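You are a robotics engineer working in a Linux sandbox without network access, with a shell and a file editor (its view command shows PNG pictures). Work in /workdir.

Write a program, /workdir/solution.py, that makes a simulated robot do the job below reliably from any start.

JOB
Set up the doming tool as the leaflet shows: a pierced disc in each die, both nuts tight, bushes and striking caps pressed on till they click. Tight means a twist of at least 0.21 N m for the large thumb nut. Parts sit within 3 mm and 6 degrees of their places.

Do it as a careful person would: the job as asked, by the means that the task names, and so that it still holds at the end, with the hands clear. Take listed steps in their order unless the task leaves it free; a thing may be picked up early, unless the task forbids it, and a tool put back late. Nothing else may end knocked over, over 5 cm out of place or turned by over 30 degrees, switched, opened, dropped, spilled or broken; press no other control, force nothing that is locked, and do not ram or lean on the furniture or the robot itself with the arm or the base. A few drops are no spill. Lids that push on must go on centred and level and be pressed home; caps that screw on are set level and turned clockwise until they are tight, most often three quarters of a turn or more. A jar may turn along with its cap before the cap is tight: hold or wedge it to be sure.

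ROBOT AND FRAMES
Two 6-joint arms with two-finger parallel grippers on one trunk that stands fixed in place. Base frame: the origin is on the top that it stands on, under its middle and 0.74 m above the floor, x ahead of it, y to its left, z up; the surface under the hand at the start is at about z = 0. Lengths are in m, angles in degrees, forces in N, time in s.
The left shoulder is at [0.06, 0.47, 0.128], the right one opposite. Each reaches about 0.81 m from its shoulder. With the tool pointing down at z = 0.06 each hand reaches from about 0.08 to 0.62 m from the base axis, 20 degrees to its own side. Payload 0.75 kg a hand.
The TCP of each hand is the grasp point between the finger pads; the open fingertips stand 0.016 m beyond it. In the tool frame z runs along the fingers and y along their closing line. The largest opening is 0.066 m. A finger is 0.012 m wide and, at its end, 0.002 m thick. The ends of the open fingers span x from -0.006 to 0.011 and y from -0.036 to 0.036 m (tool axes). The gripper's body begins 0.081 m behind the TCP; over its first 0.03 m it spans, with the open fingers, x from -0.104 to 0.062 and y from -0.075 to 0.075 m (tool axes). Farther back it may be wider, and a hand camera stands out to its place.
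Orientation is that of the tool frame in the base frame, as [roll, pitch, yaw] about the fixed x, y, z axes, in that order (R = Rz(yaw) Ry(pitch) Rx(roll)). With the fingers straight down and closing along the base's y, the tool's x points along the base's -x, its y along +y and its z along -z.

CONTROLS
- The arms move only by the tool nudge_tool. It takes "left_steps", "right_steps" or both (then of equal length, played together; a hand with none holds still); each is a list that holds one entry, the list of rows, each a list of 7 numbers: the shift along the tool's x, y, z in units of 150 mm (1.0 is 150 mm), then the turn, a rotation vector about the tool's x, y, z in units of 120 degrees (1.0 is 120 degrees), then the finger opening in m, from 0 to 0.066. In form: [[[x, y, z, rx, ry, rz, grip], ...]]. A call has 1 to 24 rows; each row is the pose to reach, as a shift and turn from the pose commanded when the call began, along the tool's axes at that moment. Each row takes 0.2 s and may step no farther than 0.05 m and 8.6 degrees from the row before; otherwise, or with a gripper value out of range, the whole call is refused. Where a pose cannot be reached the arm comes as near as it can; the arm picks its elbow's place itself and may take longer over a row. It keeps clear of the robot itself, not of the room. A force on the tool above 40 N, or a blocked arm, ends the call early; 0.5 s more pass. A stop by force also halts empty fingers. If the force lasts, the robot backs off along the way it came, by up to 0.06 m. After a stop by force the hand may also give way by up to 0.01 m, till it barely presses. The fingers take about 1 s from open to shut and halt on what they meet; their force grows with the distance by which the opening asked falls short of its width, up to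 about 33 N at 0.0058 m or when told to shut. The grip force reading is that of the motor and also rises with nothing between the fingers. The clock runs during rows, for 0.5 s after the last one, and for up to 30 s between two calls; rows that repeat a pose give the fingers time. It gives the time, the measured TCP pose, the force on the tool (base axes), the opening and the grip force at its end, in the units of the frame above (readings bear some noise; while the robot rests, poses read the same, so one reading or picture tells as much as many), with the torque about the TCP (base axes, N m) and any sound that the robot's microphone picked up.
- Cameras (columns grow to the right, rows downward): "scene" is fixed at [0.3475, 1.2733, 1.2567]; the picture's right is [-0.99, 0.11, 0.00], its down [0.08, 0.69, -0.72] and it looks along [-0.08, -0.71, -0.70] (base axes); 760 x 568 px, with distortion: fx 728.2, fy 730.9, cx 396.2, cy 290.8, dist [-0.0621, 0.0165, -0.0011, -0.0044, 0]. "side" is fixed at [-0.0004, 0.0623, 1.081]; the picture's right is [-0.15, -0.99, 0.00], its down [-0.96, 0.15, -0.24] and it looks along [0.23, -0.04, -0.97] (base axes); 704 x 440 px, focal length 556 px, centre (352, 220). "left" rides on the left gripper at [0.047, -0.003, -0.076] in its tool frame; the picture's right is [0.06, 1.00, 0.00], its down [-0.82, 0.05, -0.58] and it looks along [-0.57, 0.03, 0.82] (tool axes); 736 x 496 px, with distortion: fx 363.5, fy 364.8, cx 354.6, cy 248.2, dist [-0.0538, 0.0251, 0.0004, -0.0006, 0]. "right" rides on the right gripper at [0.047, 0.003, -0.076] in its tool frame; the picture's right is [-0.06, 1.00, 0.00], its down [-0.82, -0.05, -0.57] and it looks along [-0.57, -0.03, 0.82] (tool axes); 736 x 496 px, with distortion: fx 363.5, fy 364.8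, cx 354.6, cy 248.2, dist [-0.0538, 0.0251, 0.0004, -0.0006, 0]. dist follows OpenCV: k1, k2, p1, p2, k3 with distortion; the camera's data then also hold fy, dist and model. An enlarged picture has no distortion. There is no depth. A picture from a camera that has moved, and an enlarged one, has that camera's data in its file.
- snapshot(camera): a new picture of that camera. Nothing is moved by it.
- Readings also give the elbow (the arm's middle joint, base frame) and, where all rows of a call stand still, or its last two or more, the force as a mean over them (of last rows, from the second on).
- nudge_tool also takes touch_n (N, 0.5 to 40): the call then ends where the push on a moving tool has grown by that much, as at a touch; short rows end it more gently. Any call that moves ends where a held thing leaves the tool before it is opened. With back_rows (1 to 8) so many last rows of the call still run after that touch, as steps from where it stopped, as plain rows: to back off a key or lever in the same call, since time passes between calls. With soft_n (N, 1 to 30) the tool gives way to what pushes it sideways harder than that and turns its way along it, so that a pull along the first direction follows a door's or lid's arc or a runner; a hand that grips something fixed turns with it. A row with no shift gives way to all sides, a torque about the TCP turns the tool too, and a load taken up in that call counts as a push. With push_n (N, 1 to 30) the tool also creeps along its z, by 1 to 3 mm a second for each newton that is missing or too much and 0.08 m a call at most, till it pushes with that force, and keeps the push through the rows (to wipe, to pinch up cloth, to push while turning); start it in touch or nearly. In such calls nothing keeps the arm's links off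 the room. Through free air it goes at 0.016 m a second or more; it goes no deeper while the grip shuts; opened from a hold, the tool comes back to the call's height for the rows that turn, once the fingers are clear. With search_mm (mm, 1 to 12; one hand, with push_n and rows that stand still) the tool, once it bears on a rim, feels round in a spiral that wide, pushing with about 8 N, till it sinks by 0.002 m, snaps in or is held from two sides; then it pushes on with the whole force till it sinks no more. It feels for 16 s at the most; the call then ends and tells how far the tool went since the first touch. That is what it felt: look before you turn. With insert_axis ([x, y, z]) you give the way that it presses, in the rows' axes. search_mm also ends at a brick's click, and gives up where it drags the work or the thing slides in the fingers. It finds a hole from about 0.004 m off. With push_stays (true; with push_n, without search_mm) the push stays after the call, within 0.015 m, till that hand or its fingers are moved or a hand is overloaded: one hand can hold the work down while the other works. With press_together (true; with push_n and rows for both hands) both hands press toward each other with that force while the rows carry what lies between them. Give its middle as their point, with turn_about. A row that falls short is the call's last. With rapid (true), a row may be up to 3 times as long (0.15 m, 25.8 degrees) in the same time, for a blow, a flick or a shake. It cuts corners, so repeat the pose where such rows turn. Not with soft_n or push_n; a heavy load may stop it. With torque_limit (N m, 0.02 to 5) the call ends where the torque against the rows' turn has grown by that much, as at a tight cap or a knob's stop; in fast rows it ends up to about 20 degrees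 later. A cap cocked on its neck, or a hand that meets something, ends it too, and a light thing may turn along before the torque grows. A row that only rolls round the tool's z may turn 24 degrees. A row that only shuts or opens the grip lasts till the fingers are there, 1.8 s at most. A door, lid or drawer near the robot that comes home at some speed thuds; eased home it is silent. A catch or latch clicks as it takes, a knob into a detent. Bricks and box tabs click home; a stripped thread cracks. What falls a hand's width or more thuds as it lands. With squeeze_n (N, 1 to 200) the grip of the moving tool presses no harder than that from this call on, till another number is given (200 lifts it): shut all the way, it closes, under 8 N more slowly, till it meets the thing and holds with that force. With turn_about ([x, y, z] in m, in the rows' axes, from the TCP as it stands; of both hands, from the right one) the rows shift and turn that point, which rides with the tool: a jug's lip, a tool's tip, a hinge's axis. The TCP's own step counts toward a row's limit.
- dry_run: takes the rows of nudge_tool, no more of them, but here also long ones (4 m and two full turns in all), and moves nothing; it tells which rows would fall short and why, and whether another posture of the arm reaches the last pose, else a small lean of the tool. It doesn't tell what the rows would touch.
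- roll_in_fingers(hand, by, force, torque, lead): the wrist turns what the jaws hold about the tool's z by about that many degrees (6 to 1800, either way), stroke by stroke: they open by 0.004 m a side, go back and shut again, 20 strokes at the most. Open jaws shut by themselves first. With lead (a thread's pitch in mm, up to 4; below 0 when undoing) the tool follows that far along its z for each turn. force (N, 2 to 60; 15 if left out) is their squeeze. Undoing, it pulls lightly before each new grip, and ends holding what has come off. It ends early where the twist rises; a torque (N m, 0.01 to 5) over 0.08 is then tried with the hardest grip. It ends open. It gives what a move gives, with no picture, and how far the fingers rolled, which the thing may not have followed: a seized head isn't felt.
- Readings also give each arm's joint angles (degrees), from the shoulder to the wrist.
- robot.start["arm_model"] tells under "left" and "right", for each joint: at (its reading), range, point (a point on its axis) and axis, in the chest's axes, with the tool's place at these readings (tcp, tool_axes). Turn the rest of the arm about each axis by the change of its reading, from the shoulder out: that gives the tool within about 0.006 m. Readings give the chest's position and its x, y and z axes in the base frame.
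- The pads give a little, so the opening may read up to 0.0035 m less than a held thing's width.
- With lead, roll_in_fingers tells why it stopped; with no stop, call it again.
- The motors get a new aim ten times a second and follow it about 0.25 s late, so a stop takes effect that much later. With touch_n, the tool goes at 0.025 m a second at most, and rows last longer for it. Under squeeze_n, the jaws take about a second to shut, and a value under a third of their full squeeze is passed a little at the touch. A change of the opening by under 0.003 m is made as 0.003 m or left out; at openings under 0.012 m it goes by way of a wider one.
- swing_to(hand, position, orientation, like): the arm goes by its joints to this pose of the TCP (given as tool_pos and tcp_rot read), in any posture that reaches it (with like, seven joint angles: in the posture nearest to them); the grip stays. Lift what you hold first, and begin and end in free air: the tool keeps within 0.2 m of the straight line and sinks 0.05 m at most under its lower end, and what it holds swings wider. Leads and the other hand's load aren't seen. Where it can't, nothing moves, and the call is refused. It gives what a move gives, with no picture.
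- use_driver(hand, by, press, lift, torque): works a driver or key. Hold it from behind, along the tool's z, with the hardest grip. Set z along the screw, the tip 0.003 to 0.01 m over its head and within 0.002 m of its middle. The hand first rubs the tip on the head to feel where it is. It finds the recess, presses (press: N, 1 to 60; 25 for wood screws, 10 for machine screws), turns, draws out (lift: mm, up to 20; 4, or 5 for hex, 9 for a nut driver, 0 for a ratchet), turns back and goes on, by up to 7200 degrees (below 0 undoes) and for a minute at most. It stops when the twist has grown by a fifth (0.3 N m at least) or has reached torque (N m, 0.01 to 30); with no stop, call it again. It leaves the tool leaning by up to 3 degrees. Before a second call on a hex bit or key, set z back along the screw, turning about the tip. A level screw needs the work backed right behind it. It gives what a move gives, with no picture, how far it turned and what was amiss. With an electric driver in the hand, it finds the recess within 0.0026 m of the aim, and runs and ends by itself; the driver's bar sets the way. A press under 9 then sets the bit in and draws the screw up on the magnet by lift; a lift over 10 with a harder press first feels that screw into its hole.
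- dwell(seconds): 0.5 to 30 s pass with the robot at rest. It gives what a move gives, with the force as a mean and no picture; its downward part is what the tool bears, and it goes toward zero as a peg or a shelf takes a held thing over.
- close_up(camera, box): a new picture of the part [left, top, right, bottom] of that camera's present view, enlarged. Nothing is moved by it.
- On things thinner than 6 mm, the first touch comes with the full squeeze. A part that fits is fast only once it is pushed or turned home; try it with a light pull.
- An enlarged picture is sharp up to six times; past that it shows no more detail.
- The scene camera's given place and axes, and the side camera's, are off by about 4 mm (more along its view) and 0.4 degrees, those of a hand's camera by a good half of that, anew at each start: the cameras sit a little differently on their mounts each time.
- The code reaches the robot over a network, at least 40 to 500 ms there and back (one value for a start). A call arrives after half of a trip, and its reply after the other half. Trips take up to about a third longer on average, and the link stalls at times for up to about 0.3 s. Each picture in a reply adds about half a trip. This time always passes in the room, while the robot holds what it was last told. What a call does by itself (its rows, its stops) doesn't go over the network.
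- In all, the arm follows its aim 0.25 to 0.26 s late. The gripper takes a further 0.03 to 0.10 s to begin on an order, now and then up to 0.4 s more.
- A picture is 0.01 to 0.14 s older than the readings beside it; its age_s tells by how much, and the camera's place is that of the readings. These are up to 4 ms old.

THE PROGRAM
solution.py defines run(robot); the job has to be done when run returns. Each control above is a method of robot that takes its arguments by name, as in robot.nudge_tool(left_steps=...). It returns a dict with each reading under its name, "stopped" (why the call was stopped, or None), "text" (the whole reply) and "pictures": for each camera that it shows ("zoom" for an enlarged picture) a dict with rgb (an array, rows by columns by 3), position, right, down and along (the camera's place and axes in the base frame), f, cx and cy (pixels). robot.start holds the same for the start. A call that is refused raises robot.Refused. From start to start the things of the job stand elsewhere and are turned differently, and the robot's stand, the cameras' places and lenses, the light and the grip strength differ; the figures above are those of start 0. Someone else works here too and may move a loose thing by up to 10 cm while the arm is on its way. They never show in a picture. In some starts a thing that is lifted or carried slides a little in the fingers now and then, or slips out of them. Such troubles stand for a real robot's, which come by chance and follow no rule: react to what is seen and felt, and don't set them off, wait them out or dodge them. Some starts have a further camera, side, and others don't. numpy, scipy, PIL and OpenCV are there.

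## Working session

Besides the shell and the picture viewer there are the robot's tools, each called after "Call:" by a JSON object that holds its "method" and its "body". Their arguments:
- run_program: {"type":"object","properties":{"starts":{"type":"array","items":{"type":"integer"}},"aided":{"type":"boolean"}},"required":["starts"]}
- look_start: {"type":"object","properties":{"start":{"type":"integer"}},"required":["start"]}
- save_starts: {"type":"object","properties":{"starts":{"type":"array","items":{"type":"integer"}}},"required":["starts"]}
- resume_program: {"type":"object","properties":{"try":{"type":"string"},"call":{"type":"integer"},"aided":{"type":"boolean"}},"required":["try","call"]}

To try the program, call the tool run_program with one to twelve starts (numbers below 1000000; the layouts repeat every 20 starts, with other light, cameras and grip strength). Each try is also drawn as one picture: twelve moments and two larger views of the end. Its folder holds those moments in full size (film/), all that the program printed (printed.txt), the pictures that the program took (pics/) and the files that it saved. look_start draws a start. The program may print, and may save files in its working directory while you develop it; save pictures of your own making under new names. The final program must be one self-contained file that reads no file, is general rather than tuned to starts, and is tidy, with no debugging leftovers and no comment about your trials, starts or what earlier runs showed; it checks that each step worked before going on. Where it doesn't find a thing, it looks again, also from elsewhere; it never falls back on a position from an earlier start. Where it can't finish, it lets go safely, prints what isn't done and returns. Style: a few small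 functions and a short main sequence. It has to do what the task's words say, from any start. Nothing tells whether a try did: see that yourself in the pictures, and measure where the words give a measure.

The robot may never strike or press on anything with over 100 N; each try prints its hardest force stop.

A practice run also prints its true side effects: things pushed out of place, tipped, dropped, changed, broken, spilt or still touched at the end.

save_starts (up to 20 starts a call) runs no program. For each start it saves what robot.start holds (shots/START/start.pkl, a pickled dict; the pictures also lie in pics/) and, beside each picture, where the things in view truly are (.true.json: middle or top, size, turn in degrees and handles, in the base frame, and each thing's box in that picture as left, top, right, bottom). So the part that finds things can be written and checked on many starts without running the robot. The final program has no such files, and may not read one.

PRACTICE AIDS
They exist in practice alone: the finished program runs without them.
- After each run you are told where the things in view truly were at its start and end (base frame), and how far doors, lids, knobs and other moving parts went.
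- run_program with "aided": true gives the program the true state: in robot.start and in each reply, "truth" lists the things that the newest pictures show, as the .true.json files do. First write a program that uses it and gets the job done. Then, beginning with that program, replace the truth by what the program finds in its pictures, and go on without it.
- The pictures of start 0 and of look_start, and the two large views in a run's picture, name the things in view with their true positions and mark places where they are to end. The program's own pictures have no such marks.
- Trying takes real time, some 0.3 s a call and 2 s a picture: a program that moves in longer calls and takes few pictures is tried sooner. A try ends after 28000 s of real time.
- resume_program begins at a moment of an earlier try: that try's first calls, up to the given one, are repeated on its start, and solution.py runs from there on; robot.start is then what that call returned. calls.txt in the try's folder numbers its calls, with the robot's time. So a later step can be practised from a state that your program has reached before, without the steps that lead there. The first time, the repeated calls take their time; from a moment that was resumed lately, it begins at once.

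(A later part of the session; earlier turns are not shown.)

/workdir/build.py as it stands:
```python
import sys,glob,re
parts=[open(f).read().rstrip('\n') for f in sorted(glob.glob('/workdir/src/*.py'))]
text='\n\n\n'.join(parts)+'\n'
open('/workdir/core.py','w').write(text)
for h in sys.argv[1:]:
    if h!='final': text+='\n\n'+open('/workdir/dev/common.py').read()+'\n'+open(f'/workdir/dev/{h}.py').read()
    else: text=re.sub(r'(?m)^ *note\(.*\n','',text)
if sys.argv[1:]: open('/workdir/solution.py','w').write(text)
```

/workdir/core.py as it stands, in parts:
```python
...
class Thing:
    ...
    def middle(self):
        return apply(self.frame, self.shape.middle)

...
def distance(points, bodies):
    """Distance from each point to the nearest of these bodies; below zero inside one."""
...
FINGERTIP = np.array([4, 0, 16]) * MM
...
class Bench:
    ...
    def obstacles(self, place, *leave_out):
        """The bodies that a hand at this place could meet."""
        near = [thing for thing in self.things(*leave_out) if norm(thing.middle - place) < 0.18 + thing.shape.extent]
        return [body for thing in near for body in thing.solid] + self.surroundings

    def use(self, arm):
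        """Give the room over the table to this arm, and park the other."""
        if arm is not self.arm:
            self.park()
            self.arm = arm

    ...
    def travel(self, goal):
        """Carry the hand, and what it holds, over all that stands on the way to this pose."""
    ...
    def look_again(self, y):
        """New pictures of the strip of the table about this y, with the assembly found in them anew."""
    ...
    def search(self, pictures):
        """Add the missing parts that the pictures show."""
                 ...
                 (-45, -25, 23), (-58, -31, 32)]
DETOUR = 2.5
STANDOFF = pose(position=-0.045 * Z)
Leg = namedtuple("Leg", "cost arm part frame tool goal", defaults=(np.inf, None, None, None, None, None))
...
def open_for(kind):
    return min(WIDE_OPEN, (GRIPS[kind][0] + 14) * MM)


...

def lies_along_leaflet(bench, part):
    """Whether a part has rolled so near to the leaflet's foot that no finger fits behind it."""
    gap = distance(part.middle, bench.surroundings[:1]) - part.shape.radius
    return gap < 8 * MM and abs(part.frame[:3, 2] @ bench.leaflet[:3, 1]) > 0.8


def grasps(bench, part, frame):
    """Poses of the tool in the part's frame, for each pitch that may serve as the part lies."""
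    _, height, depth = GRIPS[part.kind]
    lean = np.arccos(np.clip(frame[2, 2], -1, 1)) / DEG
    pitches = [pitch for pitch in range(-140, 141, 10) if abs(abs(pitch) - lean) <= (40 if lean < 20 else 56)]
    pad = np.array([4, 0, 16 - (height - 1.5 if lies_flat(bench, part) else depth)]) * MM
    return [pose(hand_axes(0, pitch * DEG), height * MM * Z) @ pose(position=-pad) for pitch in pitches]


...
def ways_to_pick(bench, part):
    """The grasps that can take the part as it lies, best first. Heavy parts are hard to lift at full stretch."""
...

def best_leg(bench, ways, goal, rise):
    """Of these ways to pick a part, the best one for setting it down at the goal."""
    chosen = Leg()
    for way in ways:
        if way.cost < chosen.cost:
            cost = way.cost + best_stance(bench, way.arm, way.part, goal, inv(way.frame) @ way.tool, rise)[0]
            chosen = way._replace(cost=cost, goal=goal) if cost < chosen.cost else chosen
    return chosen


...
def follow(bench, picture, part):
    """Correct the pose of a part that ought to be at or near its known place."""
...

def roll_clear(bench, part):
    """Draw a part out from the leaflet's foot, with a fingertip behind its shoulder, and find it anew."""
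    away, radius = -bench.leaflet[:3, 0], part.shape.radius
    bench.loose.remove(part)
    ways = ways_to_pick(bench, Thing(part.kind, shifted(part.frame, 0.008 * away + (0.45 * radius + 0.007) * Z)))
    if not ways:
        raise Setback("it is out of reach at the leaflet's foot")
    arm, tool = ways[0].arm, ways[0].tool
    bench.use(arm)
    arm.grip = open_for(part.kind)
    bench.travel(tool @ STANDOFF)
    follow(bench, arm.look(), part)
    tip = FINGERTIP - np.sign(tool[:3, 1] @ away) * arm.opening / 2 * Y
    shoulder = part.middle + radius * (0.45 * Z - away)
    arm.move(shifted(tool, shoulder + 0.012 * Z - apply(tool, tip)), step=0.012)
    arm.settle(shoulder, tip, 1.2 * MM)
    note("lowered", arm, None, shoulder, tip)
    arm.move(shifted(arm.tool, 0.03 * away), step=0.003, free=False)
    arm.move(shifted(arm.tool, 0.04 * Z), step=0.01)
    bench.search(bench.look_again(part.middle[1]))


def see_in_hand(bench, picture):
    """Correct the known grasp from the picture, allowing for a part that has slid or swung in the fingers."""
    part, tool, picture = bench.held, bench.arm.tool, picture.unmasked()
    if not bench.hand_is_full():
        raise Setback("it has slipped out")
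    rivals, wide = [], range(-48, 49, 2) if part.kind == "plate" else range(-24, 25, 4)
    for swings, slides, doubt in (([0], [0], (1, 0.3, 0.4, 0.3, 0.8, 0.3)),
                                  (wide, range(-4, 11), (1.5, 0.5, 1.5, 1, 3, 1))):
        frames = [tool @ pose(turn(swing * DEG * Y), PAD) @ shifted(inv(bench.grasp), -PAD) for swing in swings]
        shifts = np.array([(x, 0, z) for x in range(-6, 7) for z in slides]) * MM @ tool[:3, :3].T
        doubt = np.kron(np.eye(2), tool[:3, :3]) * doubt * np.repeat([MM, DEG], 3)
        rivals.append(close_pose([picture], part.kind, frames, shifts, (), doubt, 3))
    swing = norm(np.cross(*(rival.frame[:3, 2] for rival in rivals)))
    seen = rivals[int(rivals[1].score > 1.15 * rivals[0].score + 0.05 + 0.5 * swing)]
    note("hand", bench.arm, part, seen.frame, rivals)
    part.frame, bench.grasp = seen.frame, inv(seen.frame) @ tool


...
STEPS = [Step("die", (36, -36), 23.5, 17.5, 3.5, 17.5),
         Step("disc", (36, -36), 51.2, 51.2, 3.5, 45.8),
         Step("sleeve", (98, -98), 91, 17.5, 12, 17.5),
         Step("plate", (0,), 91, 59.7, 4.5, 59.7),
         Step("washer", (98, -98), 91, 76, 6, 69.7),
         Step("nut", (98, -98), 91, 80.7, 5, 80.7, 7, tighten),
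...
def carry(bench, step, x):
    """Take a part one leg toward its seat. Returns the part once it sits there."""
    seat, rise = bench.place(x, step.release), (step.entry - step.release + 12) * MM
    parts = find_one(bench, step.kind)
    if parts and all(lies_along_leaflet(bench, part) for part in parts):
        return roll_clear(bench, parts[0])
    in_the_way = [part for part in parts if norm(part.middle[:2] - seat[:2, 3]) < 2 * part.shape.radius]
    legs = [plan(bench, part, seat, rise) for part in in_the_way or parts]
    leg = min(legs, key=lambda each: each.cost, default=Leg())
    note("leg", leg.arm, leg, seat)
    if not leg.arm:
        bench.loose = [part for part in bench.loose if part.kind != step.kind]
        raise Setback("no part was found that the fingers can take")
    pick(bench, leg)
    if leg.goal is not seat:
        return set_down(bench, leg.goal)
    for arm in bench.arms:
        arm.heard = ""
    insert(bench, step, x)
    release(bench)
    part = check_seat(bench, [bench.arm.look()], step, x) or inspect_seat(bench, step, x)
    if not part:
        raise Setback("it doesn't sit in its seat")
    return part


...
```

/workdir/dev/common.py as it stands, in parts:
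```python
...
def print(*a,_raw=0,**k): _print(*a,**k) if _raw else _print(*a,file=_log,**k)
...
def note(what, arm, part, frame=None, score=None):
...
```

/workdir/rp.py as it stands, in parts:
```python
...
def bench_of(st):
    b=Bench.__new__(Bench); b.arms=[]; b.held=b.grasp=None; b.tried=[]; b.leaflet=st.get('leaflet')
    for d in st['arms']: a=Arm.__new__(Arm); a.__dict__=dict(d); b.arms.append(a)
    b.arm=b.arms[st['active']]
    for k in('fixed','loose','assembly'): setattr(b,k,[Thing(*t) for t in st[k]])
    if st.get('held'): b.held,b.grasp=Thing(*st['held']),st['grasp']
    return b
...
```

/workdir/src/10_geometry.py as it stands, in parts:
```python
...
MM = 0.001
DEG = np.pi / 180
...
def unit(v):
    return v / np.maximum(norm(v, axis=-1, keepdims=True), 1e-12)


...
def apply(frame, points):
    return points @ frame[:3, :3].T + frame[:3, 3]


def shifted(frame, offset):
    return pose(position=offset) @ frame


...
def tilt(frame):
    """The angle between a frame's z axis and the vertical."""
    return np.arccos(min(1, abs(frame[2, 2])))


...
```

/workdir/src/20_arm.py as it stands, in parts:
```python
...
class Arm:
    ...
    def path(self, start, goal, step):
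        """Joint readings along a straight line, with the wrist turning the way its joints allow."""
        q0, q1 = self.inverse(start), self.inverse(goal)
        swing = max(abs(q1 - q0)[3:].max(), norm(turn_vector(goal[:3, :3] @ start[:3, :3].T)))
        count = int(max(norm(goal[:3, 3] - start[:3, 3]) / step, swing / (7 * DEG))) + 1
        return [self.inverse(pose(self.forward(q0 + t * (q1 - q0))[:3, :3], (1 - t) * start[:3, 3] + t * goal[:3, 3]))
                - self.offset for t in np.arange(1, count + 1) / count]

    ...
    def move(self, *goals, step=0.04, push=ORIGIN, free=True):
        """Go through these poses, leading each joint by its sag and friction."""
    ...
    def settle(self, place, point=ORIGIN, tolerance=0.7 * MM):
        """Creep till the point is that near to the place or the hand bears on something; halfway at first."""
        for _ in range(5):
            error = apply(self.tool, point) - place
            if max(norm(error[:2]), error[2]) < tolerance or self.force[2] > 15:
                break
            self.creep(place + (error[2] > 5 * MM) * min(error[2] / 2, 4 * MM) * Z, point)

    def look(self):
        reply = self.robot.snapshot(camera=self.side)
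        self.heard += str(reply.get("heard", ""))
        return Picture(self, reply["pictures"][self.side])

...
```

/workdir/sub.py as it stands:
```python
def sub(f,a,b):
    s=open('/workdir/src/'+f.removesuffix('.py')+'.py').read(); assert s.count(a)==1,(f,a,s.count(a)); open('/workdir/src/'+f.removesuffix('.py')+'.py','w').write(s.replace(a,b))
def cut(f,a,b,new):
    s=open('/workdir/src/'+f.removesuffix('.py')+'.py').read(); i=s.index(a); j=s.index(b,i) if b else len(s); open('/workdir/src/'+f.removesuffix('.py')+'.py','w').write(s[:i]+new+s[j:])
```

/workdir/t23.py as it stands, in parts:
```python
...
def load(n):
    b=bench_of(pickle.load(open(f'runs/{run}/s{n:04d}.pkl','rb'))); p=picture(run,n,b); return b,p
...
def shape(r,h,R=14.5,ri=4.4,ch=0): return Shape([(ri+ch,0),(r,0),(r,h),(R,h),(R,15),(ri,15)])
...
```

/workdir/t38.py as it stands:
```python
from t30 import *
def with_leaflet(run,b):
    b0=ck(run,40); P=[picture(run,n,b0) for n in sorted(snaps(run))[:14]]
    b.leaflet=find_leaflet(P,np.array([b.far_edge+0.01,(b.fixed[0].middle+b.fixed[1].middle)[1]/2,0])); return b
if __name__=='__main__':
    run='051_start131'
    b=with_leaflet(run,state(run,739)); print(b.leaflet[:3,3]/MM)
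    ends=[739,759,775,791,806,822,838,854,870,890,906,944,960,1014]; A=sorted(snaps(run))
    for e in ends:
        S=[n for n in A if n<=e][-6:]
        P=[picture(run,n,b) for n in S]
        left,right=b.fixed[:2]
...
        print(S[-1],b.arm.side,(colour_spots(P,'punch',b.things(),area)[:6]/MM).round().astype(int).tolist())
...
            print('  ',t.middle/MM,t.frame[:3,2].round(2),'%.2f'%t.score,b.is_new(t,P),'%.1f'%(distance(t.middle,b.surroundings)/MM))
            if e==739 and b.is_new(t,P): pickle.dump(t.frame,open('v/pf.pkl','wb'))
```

```bash
cd /workdir; grep -n "^def tilt" -A4 src/10_geometry.py; cat > e1.py <<'E'
from sub import *
cut('75_plan','def lies_along_leaflet','def grasps(','')
sub('75_plan','''def best_leg(bench, ways, goal, rise):''','''def way_to_roll(bench, part):
    """For a lying part with no room for a finger behind it: the direction that frees it and a way to reach it."""
    if tilt(part.frame) < 75 * DEG or any(way.cost < CRAMPED for way in ways_to_pick(bench, part)):
        return None
    radius, frame, bodies = part.shape.radius, part.frame, bench.obstacles(part.middle, part)
    sides = np.outer([1, -1], unit(np.cross(Z, frame[:3, 2])))
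    room = distance(part.middle + ROLL * sides, bodies)
    part.frame = shifted(frame, 0.008 * sides[room.argmax()] + (SHOULDER * radius + 0.007) * Z)
    ways, part.frame = ways_to_pick(bench, part), frame
    return (sides[room.argmax()], ways[0]) if ways and room.max() > radius - 3 * MM else None


def best_leg(bench, ways, goal, rise):''')
sub('75_plan','''DETOUR = 2.5
''','''# The cost of setting a part down to grip it anew, and that of a grip with the fingers grazing what is beside it.
DETOUR, CRAMPED = 2.5, 9
# How far a part is rolled to free it, and how high over its axis the fingertip meets it, in radii.
ROLL, SHOULDER = 0.03, 0.5
''')
cut('80_handle','def roll_clear','def see_in_hand','''def roll_clear(bench, away, way):
    """Draw a part out from what it has rolled against, with a fingertip behind its shoulder, and find it anew."""
    arm, part, tool = way.arm, way.part, way.tool
    bench.use(arm)
    arm.grip = open_for(part.kind)
    bench.travel(tool @ STANDOFF)
    bench.loose.remove(part)
    follow(bench, arm.look(), part)
    tip = FINGERTIP - np.sign(tool[:3, 1] @ away) * arm.opening / 2 * Y
    shoulder = part.middle + part.shape.radius * (SHOULDER * Z - away)
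    arm.move(shifted(tool, shoulder + 0.012 * Z - apply(tool, tip)), step=0.012)
    arm.settle(shoulder, tip, 1.2 * MM)
    note("lowered", arm, None, shoulder, tip)
    arm.move(shifted(arm.tool, ROLL * away), step=0.003, free=False)
    arm.move(shifted(arm.tool, 0.04 * Z), step=0.01)
    bench.search(bench.look_again(part.middle[1]))


''')
sub('90_main','''    if parts and all(lies_along_leaflet(bench, part) for part in parts):
        return roll_clear(bench, parts[0])
''','''    rolls = [way_to_roll(bench, part) for part in parts]
    if rolls and all(rolls):
        return roll_clear(bench, *rolls[0])
''')
E
python3 e1.py; python3 build.py >/dev/null; cat > t48.py <<'E'
from t38 import *
for run in (sorted(glob.glob('runs/051_*'))+sorted(glob.glob('runs/048_*'))+sorted(glob.glob('runs/04[456]_*')))[int(sys.argv[1])::2]:
    if not glob.glob(run+'/ck003*.pkl'): continue
    run=os.path.basename(run); L=with_leaflet(run,ck(run,40)).leaflet; out=[]
    for f in sorted(glob.glob(f'runs/{run}/ck*.pkl')):
        st=pickle.load(open(f,'rb')); b=bench_of(st); b.leaflet=L; todo=[s for s in STEPS for x in s.xs]
        if st['done']>=len(todo): continue
        kind=todo[st['done']].kind
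        for t in b.loose:
            if t.kind==kind and tilt(t.frame)>75*DEG:
                W=ways_to_pick(b,t); out.append('%s %s %s'%(kind,'%.1f'%W[0].cost if W else 'none','ROLL' if way_to_roll(b,t) else ''))
    print(run,out,flush=True)
E
(python3 t48.py 0 > v/p.txt & python3 t48.py 1 > v/s.txt; wait); cat v/p.txt v/s.txt | sort
```

```text
60:def tilt(frame):
61-    """The angle between a frame's z axis and the vertical."""
62-    return np.arccos(min(1, abs(frame[2, 2])))
63-
64-
044_start42 []
044_start43 ['sleeve 0.1 ', 'sleeve 0.1 ']
044_start44 ['punch 0.0 ', 'punch 0.0 ']
044_start45 []
044_start46 ['sleeve 0.0 ', 'sleeve 0.0 ']
044_start47 ['punch 0.0 ', 'punch 0.0 ']
044_start48 ['punch 0.0 ', 'punch 0.0 ']
044_start49 ['sleeve 0.1 ', 'sleeve 0.1 ']
044_start50 []
044_start51 ['sleeve 0.0 ', 'sleeve 0.0 ', 'punch 0.0 ', 'punch 0.0 ']
044_start52 []
044_start53 []
045_start62 []
045_start65 []
045_start68 ['punch 0.1 ', 'punch 0.1 ']
045_start70 []
046_start60 ['punch 1.2 ', 'punch 1.1 ']
046_start61 ['sleeve 0.0 ', 'sleeve 0.0 ']
046_start64 ['punch 0.0 ', 'punch 0.0 ']
046_start67 ['punch 0.0 ', 'punch 0.0 ']
046_start74 ['punch 0.1 ', 'punch 0.1 ']
046_start76 []
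048_start84 []
048_start87 ['punch 0.0 ', 'punch 0.0 ']
048_start92 []
048_start97 []
051_start120 ['punch 0.8 ', 'punch 0.7 ']
051_start124 ['punch 0.0 ', 'punch 0.0 ']
051_start125 []
051_start126 ['sleeve 0.0 ', 'sleeve 0.0 ']
051_start127 ['punch 0.1 ', 'punch 0.1 ']
051_start128 ['punch 0.1 ', 'punch 0.1 ']
051_start129 ['sleeve 0.1 ', 'sleeve 0.1 ']
051_start130 []
051_start131 ['sleeve 0.0 ', 'sleeve 0.0 ', 'punch 0.0 ', 'punch 0.0 ']
051_start135 ['sleeve 0.1 ', 'sleeve 0.1 ']
051_start140 ['punch 0.9 ', 'punch 0.9 ']
051_start154 ['punch 0.1 ', 'punch 0.1 ']
```

```bash
cd /workdir; ls; ls src old; cat t38.py | head -60; cat src/75_plan*
```

```text
__pycache__
build.py
core.py
core0.py
dev
devlib.py
e1.py
fitbase.py
fr.py
inhand.py
kin.py
lg.sh
lint.py
m.py
m2.py
mp.py
mv.py
old
ortho.py
pics
rp.py
runs
seg.sh
sheet.py
shots
solution.py
src
start0
sub.py
t0.py
t1.py
t10.py
t11.py
t12.py
t13.py
t14.py
t15.py
t16.py
t17.py
t18.py
t2.py
t20.pkl
t20.py
t21.py
t22.py
t23.py
t24.py
t25.py
t26.py
t27.py
t28.py
t29.py
t3.py
t30.py
t31.py
t32.py
t33.py
t34.py
t35.py
t36.py
t37.py
t38.py
t39.py
t4.py
t40.py
t41.py
t42.py
t43.py
t44.py
t45.py
t46.py
t47.py
t48.py
t5.py
t6.py
t7.py
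t8.py
t9.py
tp.py
tq.py
truth.py
v
x1.py
x2.py
xlib.py
old:
ba0.py
ba1.py
dims0.py
err0.py
err1.py
fing0.py
fr0.py
fr1.py
fr2.py
init0.py
src_a
src_b
src_c
src_d
src_e
src_f
src_g
src_h
src_i

src:
10_geometry.py
20_arm.py
30_shapes.py
40_vision.py
50_calibrate.py
60_find.py
70_bench.py
75_plan.py
80_handle.py
85_fasten.py
90_main.py
from t30 import *
def with_leaflet(run,b):
    b0=ck(run,40); P=[picture(run,n,b0) for n in sorted(snaps(run))[:14]]
    b.leaflet=find_leaflet(P,np.array([b.far_edge+0.01,(b.fixed[0].middle+b.fixed[1].middle)[1]/2,0])); return b
if __name__=='__main__':
    run='051_start131'
    b=with_leaflet(run,state(run,739)); print(b.leaflet[:3,3]/MM)
    ends=[739,759,775,791,806,822,838,854,870,890,906,944,960,1014]; A=sorted(snaps(run))
    for e in ends:
        S=[n for n in A if n<=e][-6:]
        P=[picture(run,n,b) for n in S]
        left,right=b.fixed[:2]
        area = (0.07, b.leaflet[0,3]-0.015), (right.frame[1, 3] - 0.28, left.frame[1, 3] + 0.26)
        print(S[-1],b.arm.side,(colour_spots(P,'punch',b.things(),area)[:6]/MM).round().astype(int).tolist())
        for t in find_parts(P,'punch',1,b.things(),area,b.leaflet):
            print('  ',t.middle/MM,t.frame[:3,2].round(2),'%.2f'%t.score,b.is_new(t,P),'%.1f'%(distance(t.middle,b.surroundings)/MM))
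            if e==739 and b.is_new(t,P): pickle.dump(t.frame,open('v/pf.pkl','wb'))
# ---------------------------------------------------------------- choosing grasps

# Width, height of the grip above the part's foot, and how far the fingertips reach past it, in mm.
GRIPS = {"die": (55.8, 19, 9), "disc": (40.9, 0.5, 2.5), "sleeve": (23.4, 27, 8), "plate": (57.7, 5, 11),
         "washer": (23.4, 2, 7), "nut": (29.4, 9, 7), "bush": (52.8, 16.5, 4), "punch": (36.1, 48, 8),
         "cap": (38, 8.5, 5)}
WEIGHT = {"die": 4, "punch": 4, "plate": 1.5}
FINGER_LEVELS = [(16, -1.1, 8.8), (10, -3, 11), (2, -6, 13.5), (-8, -10, 16), (-20, -15, 18), (-32, -20, 20),
                 (-45, -25, 23), (-58, -31, 32)]
# The cost of setting a part down to grip it anew, and that of a grip with the fingers grazing what is beside it.
DETOUR, CRAMPED = 2.5, 9
# How far a part is rolled to free it, and how high over its axis the fingertip meets it, in radii.
ROLL, SHOULDER = 0.03, 0.5
STANDOFF = pose(position=-0.045 * Z)
Leg = namedtuple("Leg", "cost arm part frame tool goal", defaults=(np.inf, None, None, None, None, None))


def hand_points(opening):
    """Points on the hand in the tool's frame, and the room that each of them needs."""
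    finger = np.array([(x, y, z) for z, low, high in FINGER_LEVELS for x in np.linspace(low, high, 3)
                       for y in (0, min(26, 2.4 + 0.42 * (16 - z)))])
    boxes = [((-25, 0, 25), np.linspace(-77, 77, 7), (-81, -110)), ((43, 62), (-10, 10), (-81, -102)),
             ((-110, -85, -60), (-30, 0, 30), (-100, -145)), ((-30, 30), (-30, 30), (-140, -170, -200))]
    body = [np.stack(np.meshgrid(*box), -1).reshape(-1, 3) for box in boxes]
    points = np.vstack([*both_fingers(finger, opening), *body]) * MM
    return points, np.interp(points[:, 2], [-0.08, 0.016], [0.008, 0])


def open_for(kind):
    return min(WIDE_OPEN, (GRIPS[kind][0] + 14) * MM)


def lies_flat(bench, part):
    """Whether a thin part lies on something so broad that the fingertips can't reach under its rim."""
    below = part.middle + round_edge(0, part.shape.radius + MM, -part.shape.height / 2 - 2 * MM, (0, 0))[0]
    covered = np.minimum(distance(below, bench.obstacles(part.middle, part)), below[:, 2]) < MM
    return part.kind in FLAT + ("plate",) and covered.mean() > 0.7


def grasps(bench, part, frame):
    """Poses of the tool in the part's frame, for each pitch that may serve as the part lies."""
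    _, height, depth = GRIPS[part.kind]
    lean = np.arccos(np.clip(frame[2, 2], -1, 1)) / DEG
    pitches = [pitch for pitch in range(-140, 141, 10) if abs(abs(pitch) - lean) <= (40 if lean < 20 else 56)]
    pad = np.array([4, 0, 16 - (height - 1.5 if lies_flat(bench, part) else depth)]) * MM
    return [pose(hand_axes(0, pitch * DEG), height * MM * Z) @ pose(position=-pad) for pitch in pitches]


def best_stance(bench, arm, part, frame, grasp, rise):
    """The cost and the tool's pose of the best way to hold the part at this pose, with `rise` of room above it."""
    spins = np.arange(0, 360, 180 if part.kind == "plate" else 15) * DEG
    options = []
    for tool in (frame @ pose(spin) @ grasp for spin in turn(spins[:, None] * Z)):
        if tool[2, 2] < -np.cos(58 * DEG) and abs(tool[2, 1]) < 0.45 and arm.margin(tool) > 0:
            stops = tool, tool @ STANDOFF, shifted(tool, rise * Z)
            margin = min(map(arm.margin, stops))
            cost = ((tilt(tool) / (30 * DEG)) ** 2 + 8 * tool[2, 1] ** 2 + 1.5 * max(0, 1 - margin / (18 * DEG)) ** 2
                    + 0.3 * (arm.inverse(tool)[5] / np.pi) ** 2
                    + 1.5 * sum(norm((tool - tried) * [1, 1, 1, 25]) < 0.7 for tried in bench.tried))
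            options += [(cost, stops)] * int(margin > 0)
    points, room = hand_points(open_for(part.kind))
    bodies, chosen = bench.obstacles(frame[:3, 3], part), (np.inf, None)
    for cost, stops in sorted(options, key=lambda option: option[0]):
        if cost < chosen[0]:
            cloud = np.array([apply(stop, points) for stop in stops])
            gap = np.minimum(distance(cloud, bodies), cloud[..., 2] + MM) - room
            cost += 2 * np.clip(1 - gap[:, room > MM].min() / (8 * MM), 0, 1) ** 2 + 4 * max(0, -gap.min() / MM)
            if cost < chosen[0] and gap.min() > -3 * MM:
                chosen = cost, stops[0]
    return chosen


def ways_to_pick(bench, part):
    """The grasps that can take the part as it lies, best first. Heavy parts are hard to lift at full stretch."""
    ways, frames = [], [part.frame]
    if part.kind in REVERSIBLE:
        frames = [frame for frame in part.either_way_up if frame[2, 2] > -0.6]
    for arm, frame in product(bench.arms, frames):
        for grasp in grasps(bench, part, frame):
            cost, tool = best_stance(bench, arm, part, frame, grasp, 0.03)
            if tool is not None:
                strain = WEIGHT.get(part.kind, 0) * max(0, norm(tool[:2, 3] - arm.shoulder[:2]) - 0.6) / 0.04
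                ways.append(Leg(cost + strain, arm, part, frame, tool))
    return sorted(ways, key=lambda way: way.cost)


def way_to_roll(bench, part):
    """For a lying part with no room for a finger behind it: the direction that frees it and a way to reach it."""
    if tilt(part.frame) < 75 * DEG or any(way.cost < CRAMPED for way in ways_to_pick(bench, part)):
        return None
    radius, frame, bodies = part.shape.radius, part.frame, bench.obstacles(part.middle, part)
    sides = np.outer([1, -1], unit(np.cross(Z, frame[:3, 2])))
    room = distance(part.middle + ROLL * sides, bodies)
    part.frame = shifted(frame, 0.008 * sides[room.argmax()] + (SHOULDER * radius + 0.007) * Z)
    ways, part.frame = ways_to_pick(bench, part), frame
    return (sides[room.argmax()], ways[0]) if ways and room.max() > radius - 3 * MM else None


def best_leg(bench, ways, goal, rise):
    """Of these ways to pick a part, the best one for setting it down at the goal."""
    chosen = Leg()
    for way in ways:
        if way.cost < chosen.cost:
            cost = way.cost + best_stance(bench, way.arm, way.part, goal, inv(way.frame) @ way.tool, rise)[0]
            chosen = way._replace(cost=cost, goal=goal) if cost < chosen.cost else chosen
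    return chosen


def resting_places(bench, part, lying):
    """Poses in which the part can be left on clear table, those first that both arms reach best."""
    if part.kind == "plate":
        return [bench.fixed[1].frame @ PLATE_ON_RAILS]
    spots = table_grid((0.14, bench.far_edge - 0.04), (-0.4, 0.4), 0.006, 0.02).reshape(-1, 3)
    room = distance(spots, [body for thing in bench.things(part) for body in thing.solid] + bench.surroundings)
    room -= part.shape.extent
    cost = np.max([norm(spots - arm.shoulder, axis=1) for arm in bench.arms], 0) - 2 * np.minimum(room, 0.035)
    chosen, frames = [], []
    for spot in spots[room > 0.005][np.argsort(cost[room > 0.005])] * [1, 1, 0]:
        if len(chosen) < 5 and all(norm(spot - other) > 0.04 for other in chosen):
            chosen.append(spot)
            frames += [pose(position=spot)] * (part.kind != "punch")
            frames += [with_axis(part.shape, unit((arm.shoulder - spot) * [1, 1, 0]), spot + part.shape.radius * Z)
                       for arm in bench.arms if lying]
    return frames


def plan(bench, part, seat, rise):
    """The next leg of the part's way to its seat: straight there, or to a place where it can be gripped anew."""
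    ways, frame = ways_to_pick(bench, part), part.frame
    chosen = best_leg(bench, ways, seat, rise)
    for goal in resting_places(bench, part, frame[2, 2] < 0.7 and part.kind not in FLAT):
        if ways and chosen.cost > DETOUR + ways[0].cost:
            leg = best_leg(bench, ways, goal, 0.03)
            if leg.cost + DETOUR < chosen.cost:
                part.frame = goal
                onward = min(best_leg(bench, ways_to_pick(bench, part), seat, rise).cost, 30 - 10 * goal[2, 2])
                part.frame = frame
                chosen = min(chosen, leg._replace(cost=leg.cost + DETOUR + onward), key=lambda each: each.cost)
    return chosen
```

```bash
cd /workdir; cat t47.py; echo ------; cat t48.py; echo -----; cat src/80_handle.py src/90_main.py
```

```text
from t38 import *
run='051_start131'; kind=sys.argv[1]
b=with_leaflet(run,state(run,739) if kind=='punch' else ck(run,150)); print([t.kind for t in b.assembly])
b.loose=[t for t in b.loose if t.kind!=kind]
step=[s for s in STEPS if s.kind==kind][0]; sh=SHAPES[kind]; r=sh.radius
cases=[]
for t in b.fixed[:2]+b.assembly[:1]:
    l,w,h=t.solid[0][1:4]; h*=2; gap=np.sqrt(max(r*r-max(r-h,0)**2,0))
    for n,e,a in ((X,l,Y),(-X,l,Y),(Y,w,X),(-Y,w,X)):
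        p=apply(t.frame,n*(e+gap)+0.03*a+r*Z)
        if p[0]<b.far_edge and abs(p[1]+0.09)<0.3: cases.append((t.kind,p,t.frame[:3,:3]@a))
for a in (-50,0,50): cases.append(('column',turn(a*DEG*Z)@((0.05+r)*X)+r*Z,turn(a*DEG*Z)@Y))
for name,p,ax in cases:
    out=[]
    for way in 1,-1:
        part=Thing(kind,with_axis(sh,way*ax,p)); W=ways_to_pick(b,part)
        across=unit(np.cross(Z,ax)); bodies=b.obstacles(p); away=max((across,-across),key=lambda w:distance(p+0.03*w,bodies))
        V=ways_to_pick(b,Thing(kind,shifted(part.frame,0.008*away+(0.45*r+0.007)*Z)))
        out.append('grip %s roll %s'%('%.1f'%W[0].cost if W else 'none','%.1f'%V[0].cost if V else 'none'))
    print(kind,name,(p/MM).round(),out,flush=True)
------
from t38 import *
for run in (sorted(glob.glob('runs/051_*'))+sorted(glob.glob('runs/048_*'))+sorted(glob.glob('runs/04[456]_*')))[int(sys.argv[1])::2]:
    if not glob.glob(run+'/ck003*.pkl'): continue
    run=os.path.basename(run); L=with_leaflet(run,ck(run,40)).leaflet; out=[]
    for f in sorted(glob.glob(f'runs/{run}/ck*.pkl')):
        st=pickle.load(open(f,'rb')); b=bench_of(st); b.leaflet=L; todo=[s for s in STEPS for x in s.xs]
        if st['done']>=len(todo): continue
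        kind=todo[st['done']].kind
        for t in b.loose:
            if t.kind==kind and tilt(t.frame)>75*DEG:
                W=ways_to_pick(b,t); out.append('%s %s %s'%(kind,'%.1f'%W[0].cost if W else 'none','ROLL' if way_to_roll(b,t) else ''))
    print(run,out,flush=True)
-----
# ---------------------------------------------------------------- handling

PAD = np.array([4, 0, 10]) * MM
# For each try at a seat: how far aside to aim, in mm along and across the fingers' line, and the force to give up at.
TRIES = [(0, 0, 6.5), (0, 0, 6.5), (1.3, 0, 8), (-1.3, 0, 8), (0, 1.3, 8), (0, -1.3, 8), (2.5, 0, 10), (-2.5, 0, 10),
         (0, 0, 14)]


def follow(bench, picture, part):
    """Correct the pose of a part that ought to be at or near its known place."""
    seen = close_pose([picture], part.kind, [part.frame], box_of_shifts(7, 1), bench.things(part), spread(2, 1, 1.5, 2))
    note("check", bench.arm, part, seen.frame, seen.score)
    if seen.score < 0.75:
        raise Setback("it isn't where it should be")
    part.frame = levelled(seen)


def pick(bench, leg):
    """Grip the part as planned, after a close look, and lift it."""
    arm, part, grasp = leg.arm, leg.part, inv(leg.frame) @ leg.tool
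    bench.use(arm)
    bench.tried.append(leg.tool)
    arm.grip, part.frame = open_for(part.kind), leg.frame
    bench.travel(leg.tool @ STANDOFF)
    bench.loose.remove(part)
    follow(bench, arm.look(), part)
    if part.frame[:3, 2] @ leg.frame[:3, 2] < 0:
        bench.loose.append(part)
        raise Setback("it lies the other way round")
    tool = part.frame @ grasp
    arm.move(tool @ pose(position=-0.02 * Z), shifted(tool, 0.007 * Z), step=0.012)
    arm.settle(tool[:3, 3], tolerance=1.2 * MM)
    if norm(np.maximum((arm.tool - tool)[:3, 3], [-1, -1, 0])) > 5 * MM:
        raise Setback("something is in the fingers' way")
    grasp, width = inv(part.frame) @ arm.tool, GRIPS[part.kind][0] * MM
    if lies_flat(bench, part):
        arm.bear_down(3)
        arm.set_grip(width - 2.5 * MM)
    arm.set_grip(0, 4 if part.kind == "disc" else 200)
    note("grip", arm, part)
    if not -5 * MM < arm.opening - width < 2 * MM:
        raise Setback("the fingers missed it")
    arm.load = WEIGHT.get(part.kind, 0)
    arm.move(shifted(arm.tool, 0.03 * Z), step=0.01)
    bench.held, bench.tried = part, []
    bench.grasp = shifted(grasp, grasp[:3, 1] * (grasp[:3, 1] @ -grasp[:3, 3]))


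def roll_clear(bench, away, way):
    """Draw a part out from what it has rolled against, with a fingertip behind its shoulder, and find it anew."""
    arm, part, tool = way.arm, way.part, way.tool
    bench.use(arm)
    arm.grip = open_for(part.kind)
    bench.travel(tool @ STANDOFF)
    bench.loose.remove(part)
    follow(bench, arm.look(), part)
    tip = FINGERTIP - np.sign(tool[:3, 1] @ away) * arm.opening / 2 * Y
    shoulder = part.middle + part.shape.radius * (SHOULDER * Z - away)
    arm.move(shifted(tool, shoulder + 0.012 * Z - apply(tool, tip)), step=0.012)
    arm.settle(shoulder, tip, 1.2 * MM)
    note("lowered", arm, None, shoulder, tip)
    arm.move(shifted(arm.tool, ROLL * away), step=0.003, free=False)
    arm.move(shifted(arm.tool, 0.04 * Z), step=0.01)
    bench.search(bench.look_again(part.middle[1]))


def see_in_hand(bench, picture):
    """Correct the known grasp from the picture, allowing for a part that has slid or swung in the fingers."""
    part, tool, picture = bench.held, bench.arm.tool, picture.unmasked()
    if not bench.hand_is_full():
        raise Setback("it has slipped out")
    rivals, wide = [], range(-48, 49, 2) if part.kind == "plate" else range(-24, 25, 4)
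    for swings, slides, doubt in (([0], [0], (1, 0.3, 0.4, 0.3, 0.8, 0.3)),
                                  (wide, range(-4, 11), (1.5, 0.5, 1.5, 1, 3, 1))):
        frames = [tool @ pose(turn(swing * DEG * Y), PAD) @ shifted(inv(bench.grasp), -PAD) for swing in swings]
        shifts = np.array([(x, 0, z) for x in range(-6, 7) for z in slides]) * MM @ tool[:3, :3].T
        doubt = np.kron(np.eye(2), tool[:3, :3]) * doubt * np.repeat([MM, DEG], 3)
        rivals.append(close_pose([picture], part.kind, frames, shifts, (), doubt, 3))
    swing = norm(np.cross(*(rival.frame[:3, 2] for rival in rivals)))
    seen = rivals[int(rivals[1].score > 1.15 * rivals[0].score + 0.05 + 0.5 * swing)]
    note("hand", bench.arm, part, seen.frame, rivals)
    part.frame, bench.grasp = seen.frame, inv(seen.frame) @ tool


def raised(bench, goal):
    """The goal of the held part, raised as far as the fingertips need to clear what is under them."""
    tips = apply(goal @ bench.grasp, np.vstack(both_fingers(FINGER_EDGE[1:3], bench.arm.opening)) * MM)
    points = tips + np.arange(-0.5, 10, 0.5)[:, None, None] * MM * Z
    gaps = np.minimum(distance(points, [body for thing in bench.assembly for body in thing.solid]), points[..., 2])
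    return shifted(goal, (gaps.min(1) < 0).sum() * 0.5 * MM * Z * (goal[2, 2] > 0.9))


def stance(bench, goal, rise):
    """The best pose of the tool for holding its part at the goal."""
    _, tool = best_stance(bench, bench.arm, bench.held, goal, bench.grasp, rise)
    if tool is None:
        raise Setback("it can't be set down as it is held")
    return tool


def aligned(bench, goal, tool):
    """The tool's pose that holds its part at the goal, turned as nearly like this pose as may be."""
    across = goal[:3, :3].T @ tool[:3, 1]
    spin = np.arctan2(across[1], across[0]) - np.arctan2(bench.grasp[1, 1], bench.grasp[0, 1])
    if bench.held.kind == "plate":
        spin = np.pi * round(spin / np.pi)
    return goal @ pose(turn(spin * Z)) @ bench.grasp


def line_up(bench, find_goal, entry):
    """Hold the part just over its goal, and correct by sight till two looks agree. Returns the goal."""
    arm, tool = bench.arm, stance(bench, raised(bench, find_goal(None)), entry + 0.01)
    overhead = (entry + 0.016 + DROOP.get(bench.held.kind, 0)) * Z
    bench.travel(shifted(tool, overhead))
    for looks in range(5):
        picture, before = arm.look(), tool
        see_in_hand(bench, picture)
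        goal = raised(bench, find_goal(picture))
        tool = aligned(bench, goal, tool)
        change = norm((tool - before)[:3, 3]) + 0.04 * norm((tool - before)[:3, 2])
        if looks and change < 2 * MM:
            break
        if change > 8 * MM:
            tool = stance(bench, goal, entry + 0.01)
            bench.travel(shifted(tool, overhead))
        else:
            arm.move(shifted(tool, (entry + 0.008) * Z), step=0.006)
    return goal


def lower(bench, place, entry, force=6.5):
    """Let the held part down, gently where it enters. Returns how far above its place it comes to a stop."""
    arm, foot = bench.arm, inv(bench.grasp)[:3, 3]
    arm.settle(place + (entry + 0.003) * Z, foot)
    height, stalls = (apply(arm.tool, foot) - place)[2], 0
    while height > (2 if stalls else 0.5) * MM and not (stalls > 2 or stalls and arm.force[2] + arm.load > force):
        note("lower", arm, None, place, foot)
        step = (4 + 3 * stalls) * MM if height > entry - 4 * MM or stalls else 14 * MM
        arm.creep(place + max(height - step, -(1 + 3 * stalls) * MM) * Z, foot, free=False)
        before, height = height, (apply(arm.tool, foot) - place)[2]
        stalls = stalls + 1 if before - height < MM else 0
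    note("lowered", arm, None, place, foot)
    return height


def release(bench):
    """Take the load off the hand, open it and draw it back."""
    arm, tool = bench.arm, bench.arm.tool
    bench.held, arm.load = None, 0
    arm.move(tool, free=False)
    arm.set_grip(arm.opening + 0.012)
    arm.move(within_reach(arm, tool @ STANDOFF), step=0.015)


def set_down(bench, goal):
    """Leave the held part on the table at this pose, and see where it comes to rest."""
    part = bench.held
    lower(bench, line_up(bench, lambda picture: goal, 0)[:3, 3], 0)
    release(bench)
    part.frame = goal
    follow(bench, bench.arm.look(), part)
    bench.loose.append(part)


def insert(bench, step, x):
    """Bring the held part down into its seat, with a new look and a slightly other aim if it stays on the rim."""
    def find_goal(picture):
        if picture and not bench.see_assembly([picture]):
            bench.look_again(bench.assembly[0].frame[1, 3])
        return bench.place(x, step.release)

    entry = (step.entry - step.release) * MM
    for along, across, force in TRIES:
        place, line = line_up(bench, find_goal, entry)[:3, 3], bench.arm.tool[:3, 1]
        if lower(bench, place + (along * np.cross(line, Z) + across * line) * MM, entry, force) < step.leeway * MM:
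            if not entry:
                bench.arm.settle(place, inv(bench.grasp)[:3, 3], 1.2 * MM)
            return
    raise Setback("it doesn't go in")


def is_there(bench, pictures, part):
    """Whether the pictures bear out a part at its seat, and don't show the edges that it would hide."""
    frame, bare, count = bench.assembly[0].frame, 0, 40
    for picture in pictures:
        points, tangents = picture.outline(Group(bench.assembly), frame, bench.loose)
        covered, seen = hidden(picture.camera[:3, 3], apply(frame, points), [part]), inv(picture.camera) @ frame
        if covered.any() and part.kind != "disc":
            bare += picture.edge_score(apply(seen, points[covered]), tangents[covered] @ seen[:3, :3].T, [ORIGIN])[0]
            count += covered.sum()
    note("bare", bench.arm, None, None, bare / count)
    return part.score > 0.7 and bare < 0.45 * count


def check_seat(bench, pictures, step, x):
    """Add a part to the assembly if these close pictures show it in its seat."""
    bench.see_assembly(pictures, behind=[Thing(step.kind, bench.place(x, step.seat))])
    frames = [bench.place(x, step.seat - share * step.travel) for share in np.linspace(0, 1, 1 + int(step.travel))]
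    seen = close_pose(pictures, step.kind, frames, box_of_shifts(3, 1), bench.things(), spread(1, 1, 1.5, 1))
    frame = min(frames, key=lambda frame: norm((seen.frame - frame)[:3, 3]))
    off, play = (seen.frame - frame)[:3, 3], (5 if step.kind == "nut" else 1.8) * MM
    note("seat", bench.arm, Thing(step.kind, frames[0]), seen.frame, seen.score)
    in_place = norm(off[:2]) < play and abs(off[2]) < 2.5 * MM and tilt(seen.frame) < 5 * DEG
    if in_place and is_there(bench, pictures, seen):
        bench.assembly.append(Thing(step.kind, frame))
        return bench.assembly[-1]


def find_askew(bench, pictures, step, x):
    """A part that these close pictures show caught at or over its seat, if any."""
    seat, middle = bench.place(x, step.seat), pose(position=SHAPES[step.kind].middle)
    frames = [nudged(seat @ middle, np.r_[ORIGIN, lean * DEG / MM]) @ inv(middle) for lean in box_of_shifts(24, 12)]
    shifts = box_of_shifts(9, 3, np.arange(0, step.entry - step.seat + 3, 3))
    rivals = (close_pose(pictures, step.kind, frames, shifts, bench.things(), spread(3, 3, 5, 2), 5),
              close_pose(pictures, step.kind, [seat], box_of_shifts(4, 1), bench.things(), spread(1, 1, 1.5, 1)))
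    seen = max(rivals, key=lambda rival: rival.score)
    note("seat", bench.arm, Thing(step.kind, seat), seen.frame, seen.score)
    return seen if is_there(bench, pictures, seen) else None
# ---------------------------------------------------------------- the job

# In the leaflet's order. In mm on the bolster: the seats' x; the height of the part's foot where it enters and where it
# is let go; how much higher it may be let go; the height at which it then sits; how much farther fastening takes it.
Step = namedtuple("Step", "kind xs entry release leeway seat travel fasten", defaults=(0, None))
STEPS = [Step("die", (36, -36), 23.5, 17.5, 3.5, 17.5),
         Step("disc", (36, -36), 51.2, 51.2, 3.5, 45.8),
         Step("sleeve", (98, -98), 91, 17.5, 12, 17.5),
         Step("plate", (0,), 91, 59.7, 4.5, 59.7),
         Step("washer", (98, -98), 91, 76, 6, 69.7),
         Step("nut", (98, -98), 91, 80.7, 5, 80.7, 7, tighten),
         Step("bush", (36, -36), 69.7, 61.3, 4, 61.3, 1, press),
         Step("punch", (36, -36), 82, 46.4, 8, 46.4),
         Step("cap", (36, -36), 116.1, 111, 3.5, 109.5, 1.5, press)]


def find_one(bench, kind):
    """The loose parts of this kind, after searching the table strip by strip if none is known."""
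    left, right = (board.frame[1, 3] for board in bench.fixed[:2])
    for share in 0.5, 0, 1, 0.25, 0.75, -0.25, 1.25, None:
        parts = [part for part in bench.loose if part.kind == kind]
        if parts or share is None:
            return parts
        bench.search(bench.look_again(left + share * (right - left)))


def carry(bench, step, x):
    """Take a part one leg toward its seat. Returns the part once it sits there."""
    seat, rise = bench.place(x, step.release), (step.entry - step.release + 12) * MM
    parts = find_one(bench, step.kind)
    rolls = [way_to_roll(bench, part) for part in parts]
    if rolls and all(rolls):
        return roll_clear(bench, *rolls[0])
    in_the_way = [part for part in parts if norm(part.middle[:2] - seat[:2, 3]) < 2 * part.shape.radius]
    legs = [plan(bench, part, seat, rise) for part in in_the_way or parts]
    leg = min(legs, key=lambda each: each.cost, default=Leg())
    note("leg", leg.arm, leg, seat)
    if not leg.arm:
        bench.loose = [part for part in bench.loose if part.kind != step.kind]
        raise Setback("no part was found that the fingers can take")
    pick(bench, leg)
    if leg.goal is not seat:
        return set_down(bench, leg.goal)
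    for arm in bench.arms:
        arm.heard = ""
    insert(bench, step, x)
    release(bench)
    part = check_seat(bench, [bench.arm.look()], step, x) or inspect_seat(bench, step, x)
    if not part:
        raise Setback("it doesn't sit in its seat")
    return part


def inspect_seat(bench, step, x):
    """Look at a seat closely from two sides. Returns the part if it sits there; notes one that is caught askew."""
    over = bench.place(x, step.entry + 30)[:3, 3] + SHAPES[step.kind].height * Z
    for nudges_left in 3, 2, 1, 0:
        pictures = [hover_upright(bench, over, wrist * DEG, WIDE_OPEN).look() for wrist in (-60, 60)]
        part = check_seat(bench, pictures, step, x)
        askew = not part and find_askew(bench, pictures, step, x)
        if not (nudges_left and askew and askew.kind == "disc" and askew.lowest < (DIE_TOP + 3) * MM):
            break
        centre_disc(bench, x)
    bench.loose += [askew] if askew else []
    return part


def free_hand(bench):
    """Leave on the table what the hand still holds, upright if it can be; or else just open the hand."""
    arm, part, options = bench.arm, bench.held, []
    if bench.hand_is_full():
        for place in resting_places(bench, part, part.kind not in FLAT):
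            as_held = pose(hand_axes(arm.inverse(place)[0]), place[:3, 3]) @ inv(bench.grasp)
            for goal in place, shifted(as_held, (0.002 - Thing(part.kind, as_held).lowest) * Z):
                cost = best_stance(bench, arm, part, raised(bench, goal), bench.grasp, 0.03)[0] - 5 * goal[2, 2]
                options.append((cost + 8 * (np.sin(2 * tilt(goal)) > 0.02), goal))
        set_down(bench, min(options, key=lambda pair: pair[0])[1])
    else:
        release(bench)


def recover(bench, step, x):
    """Take stock about the place where the hand met trouble. Returns the part if it sits in its seat after all."""
    y = bench.arm.tool[1, 3]
    free_hand(bench)
    pictures = bench.look_again(y)
    bench.forget_moved(pictures)
    part = bench.missing(step.kind) and inspect_seat(bench, step, x)
    bench.search(pictures)
    return part


def install(bench, step, x):
    """Seat and fasten one part, taking stock and trying anew after each setback."""
    part, trouble = None, None
    for _ in range(12):
        try:
            part = recover(bench, step, x) if trouble else None
            trouble, part = None, part or carry(bench, step, x)
            if part and step.fasten:
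                step.fasten(bench, part, bench.place(x, step.seat - step.travel))
                part.frame = bench.place(x, step.seat - step.travel)
            if part:
                return
        except Setback as setback:
            print(f"{step.kind}: {setback}")
            bench.assembly = [thing for thing in bench.assembly if thing is not part]
            trouble = setback
    raise Setback(f"gave up on a {step.kind}")


def withdraw(bench):
    """Let go of what the hand holds and take it clear of the work, whatever has gone wrong before."""
    for action in free_hand, release:
        with suppress(Exception):
            if bench.held:
                action(bench)
    with suppress(Setback):
        bench.park()


def run(robot):
    bench = Bench(robot)
    to_do = [(step, x) for step in STEPS for x in step.xs]
    try:
        bench.survey()
        while to_do:
            install(bench, *to_do[0])
            to_do.pop(0)
    except Exception as reason:
        print(f"Stopped: {reason}. Not done:", ", ".join(step.kind for step, _ in to_do))
    withdraw(bench)
```

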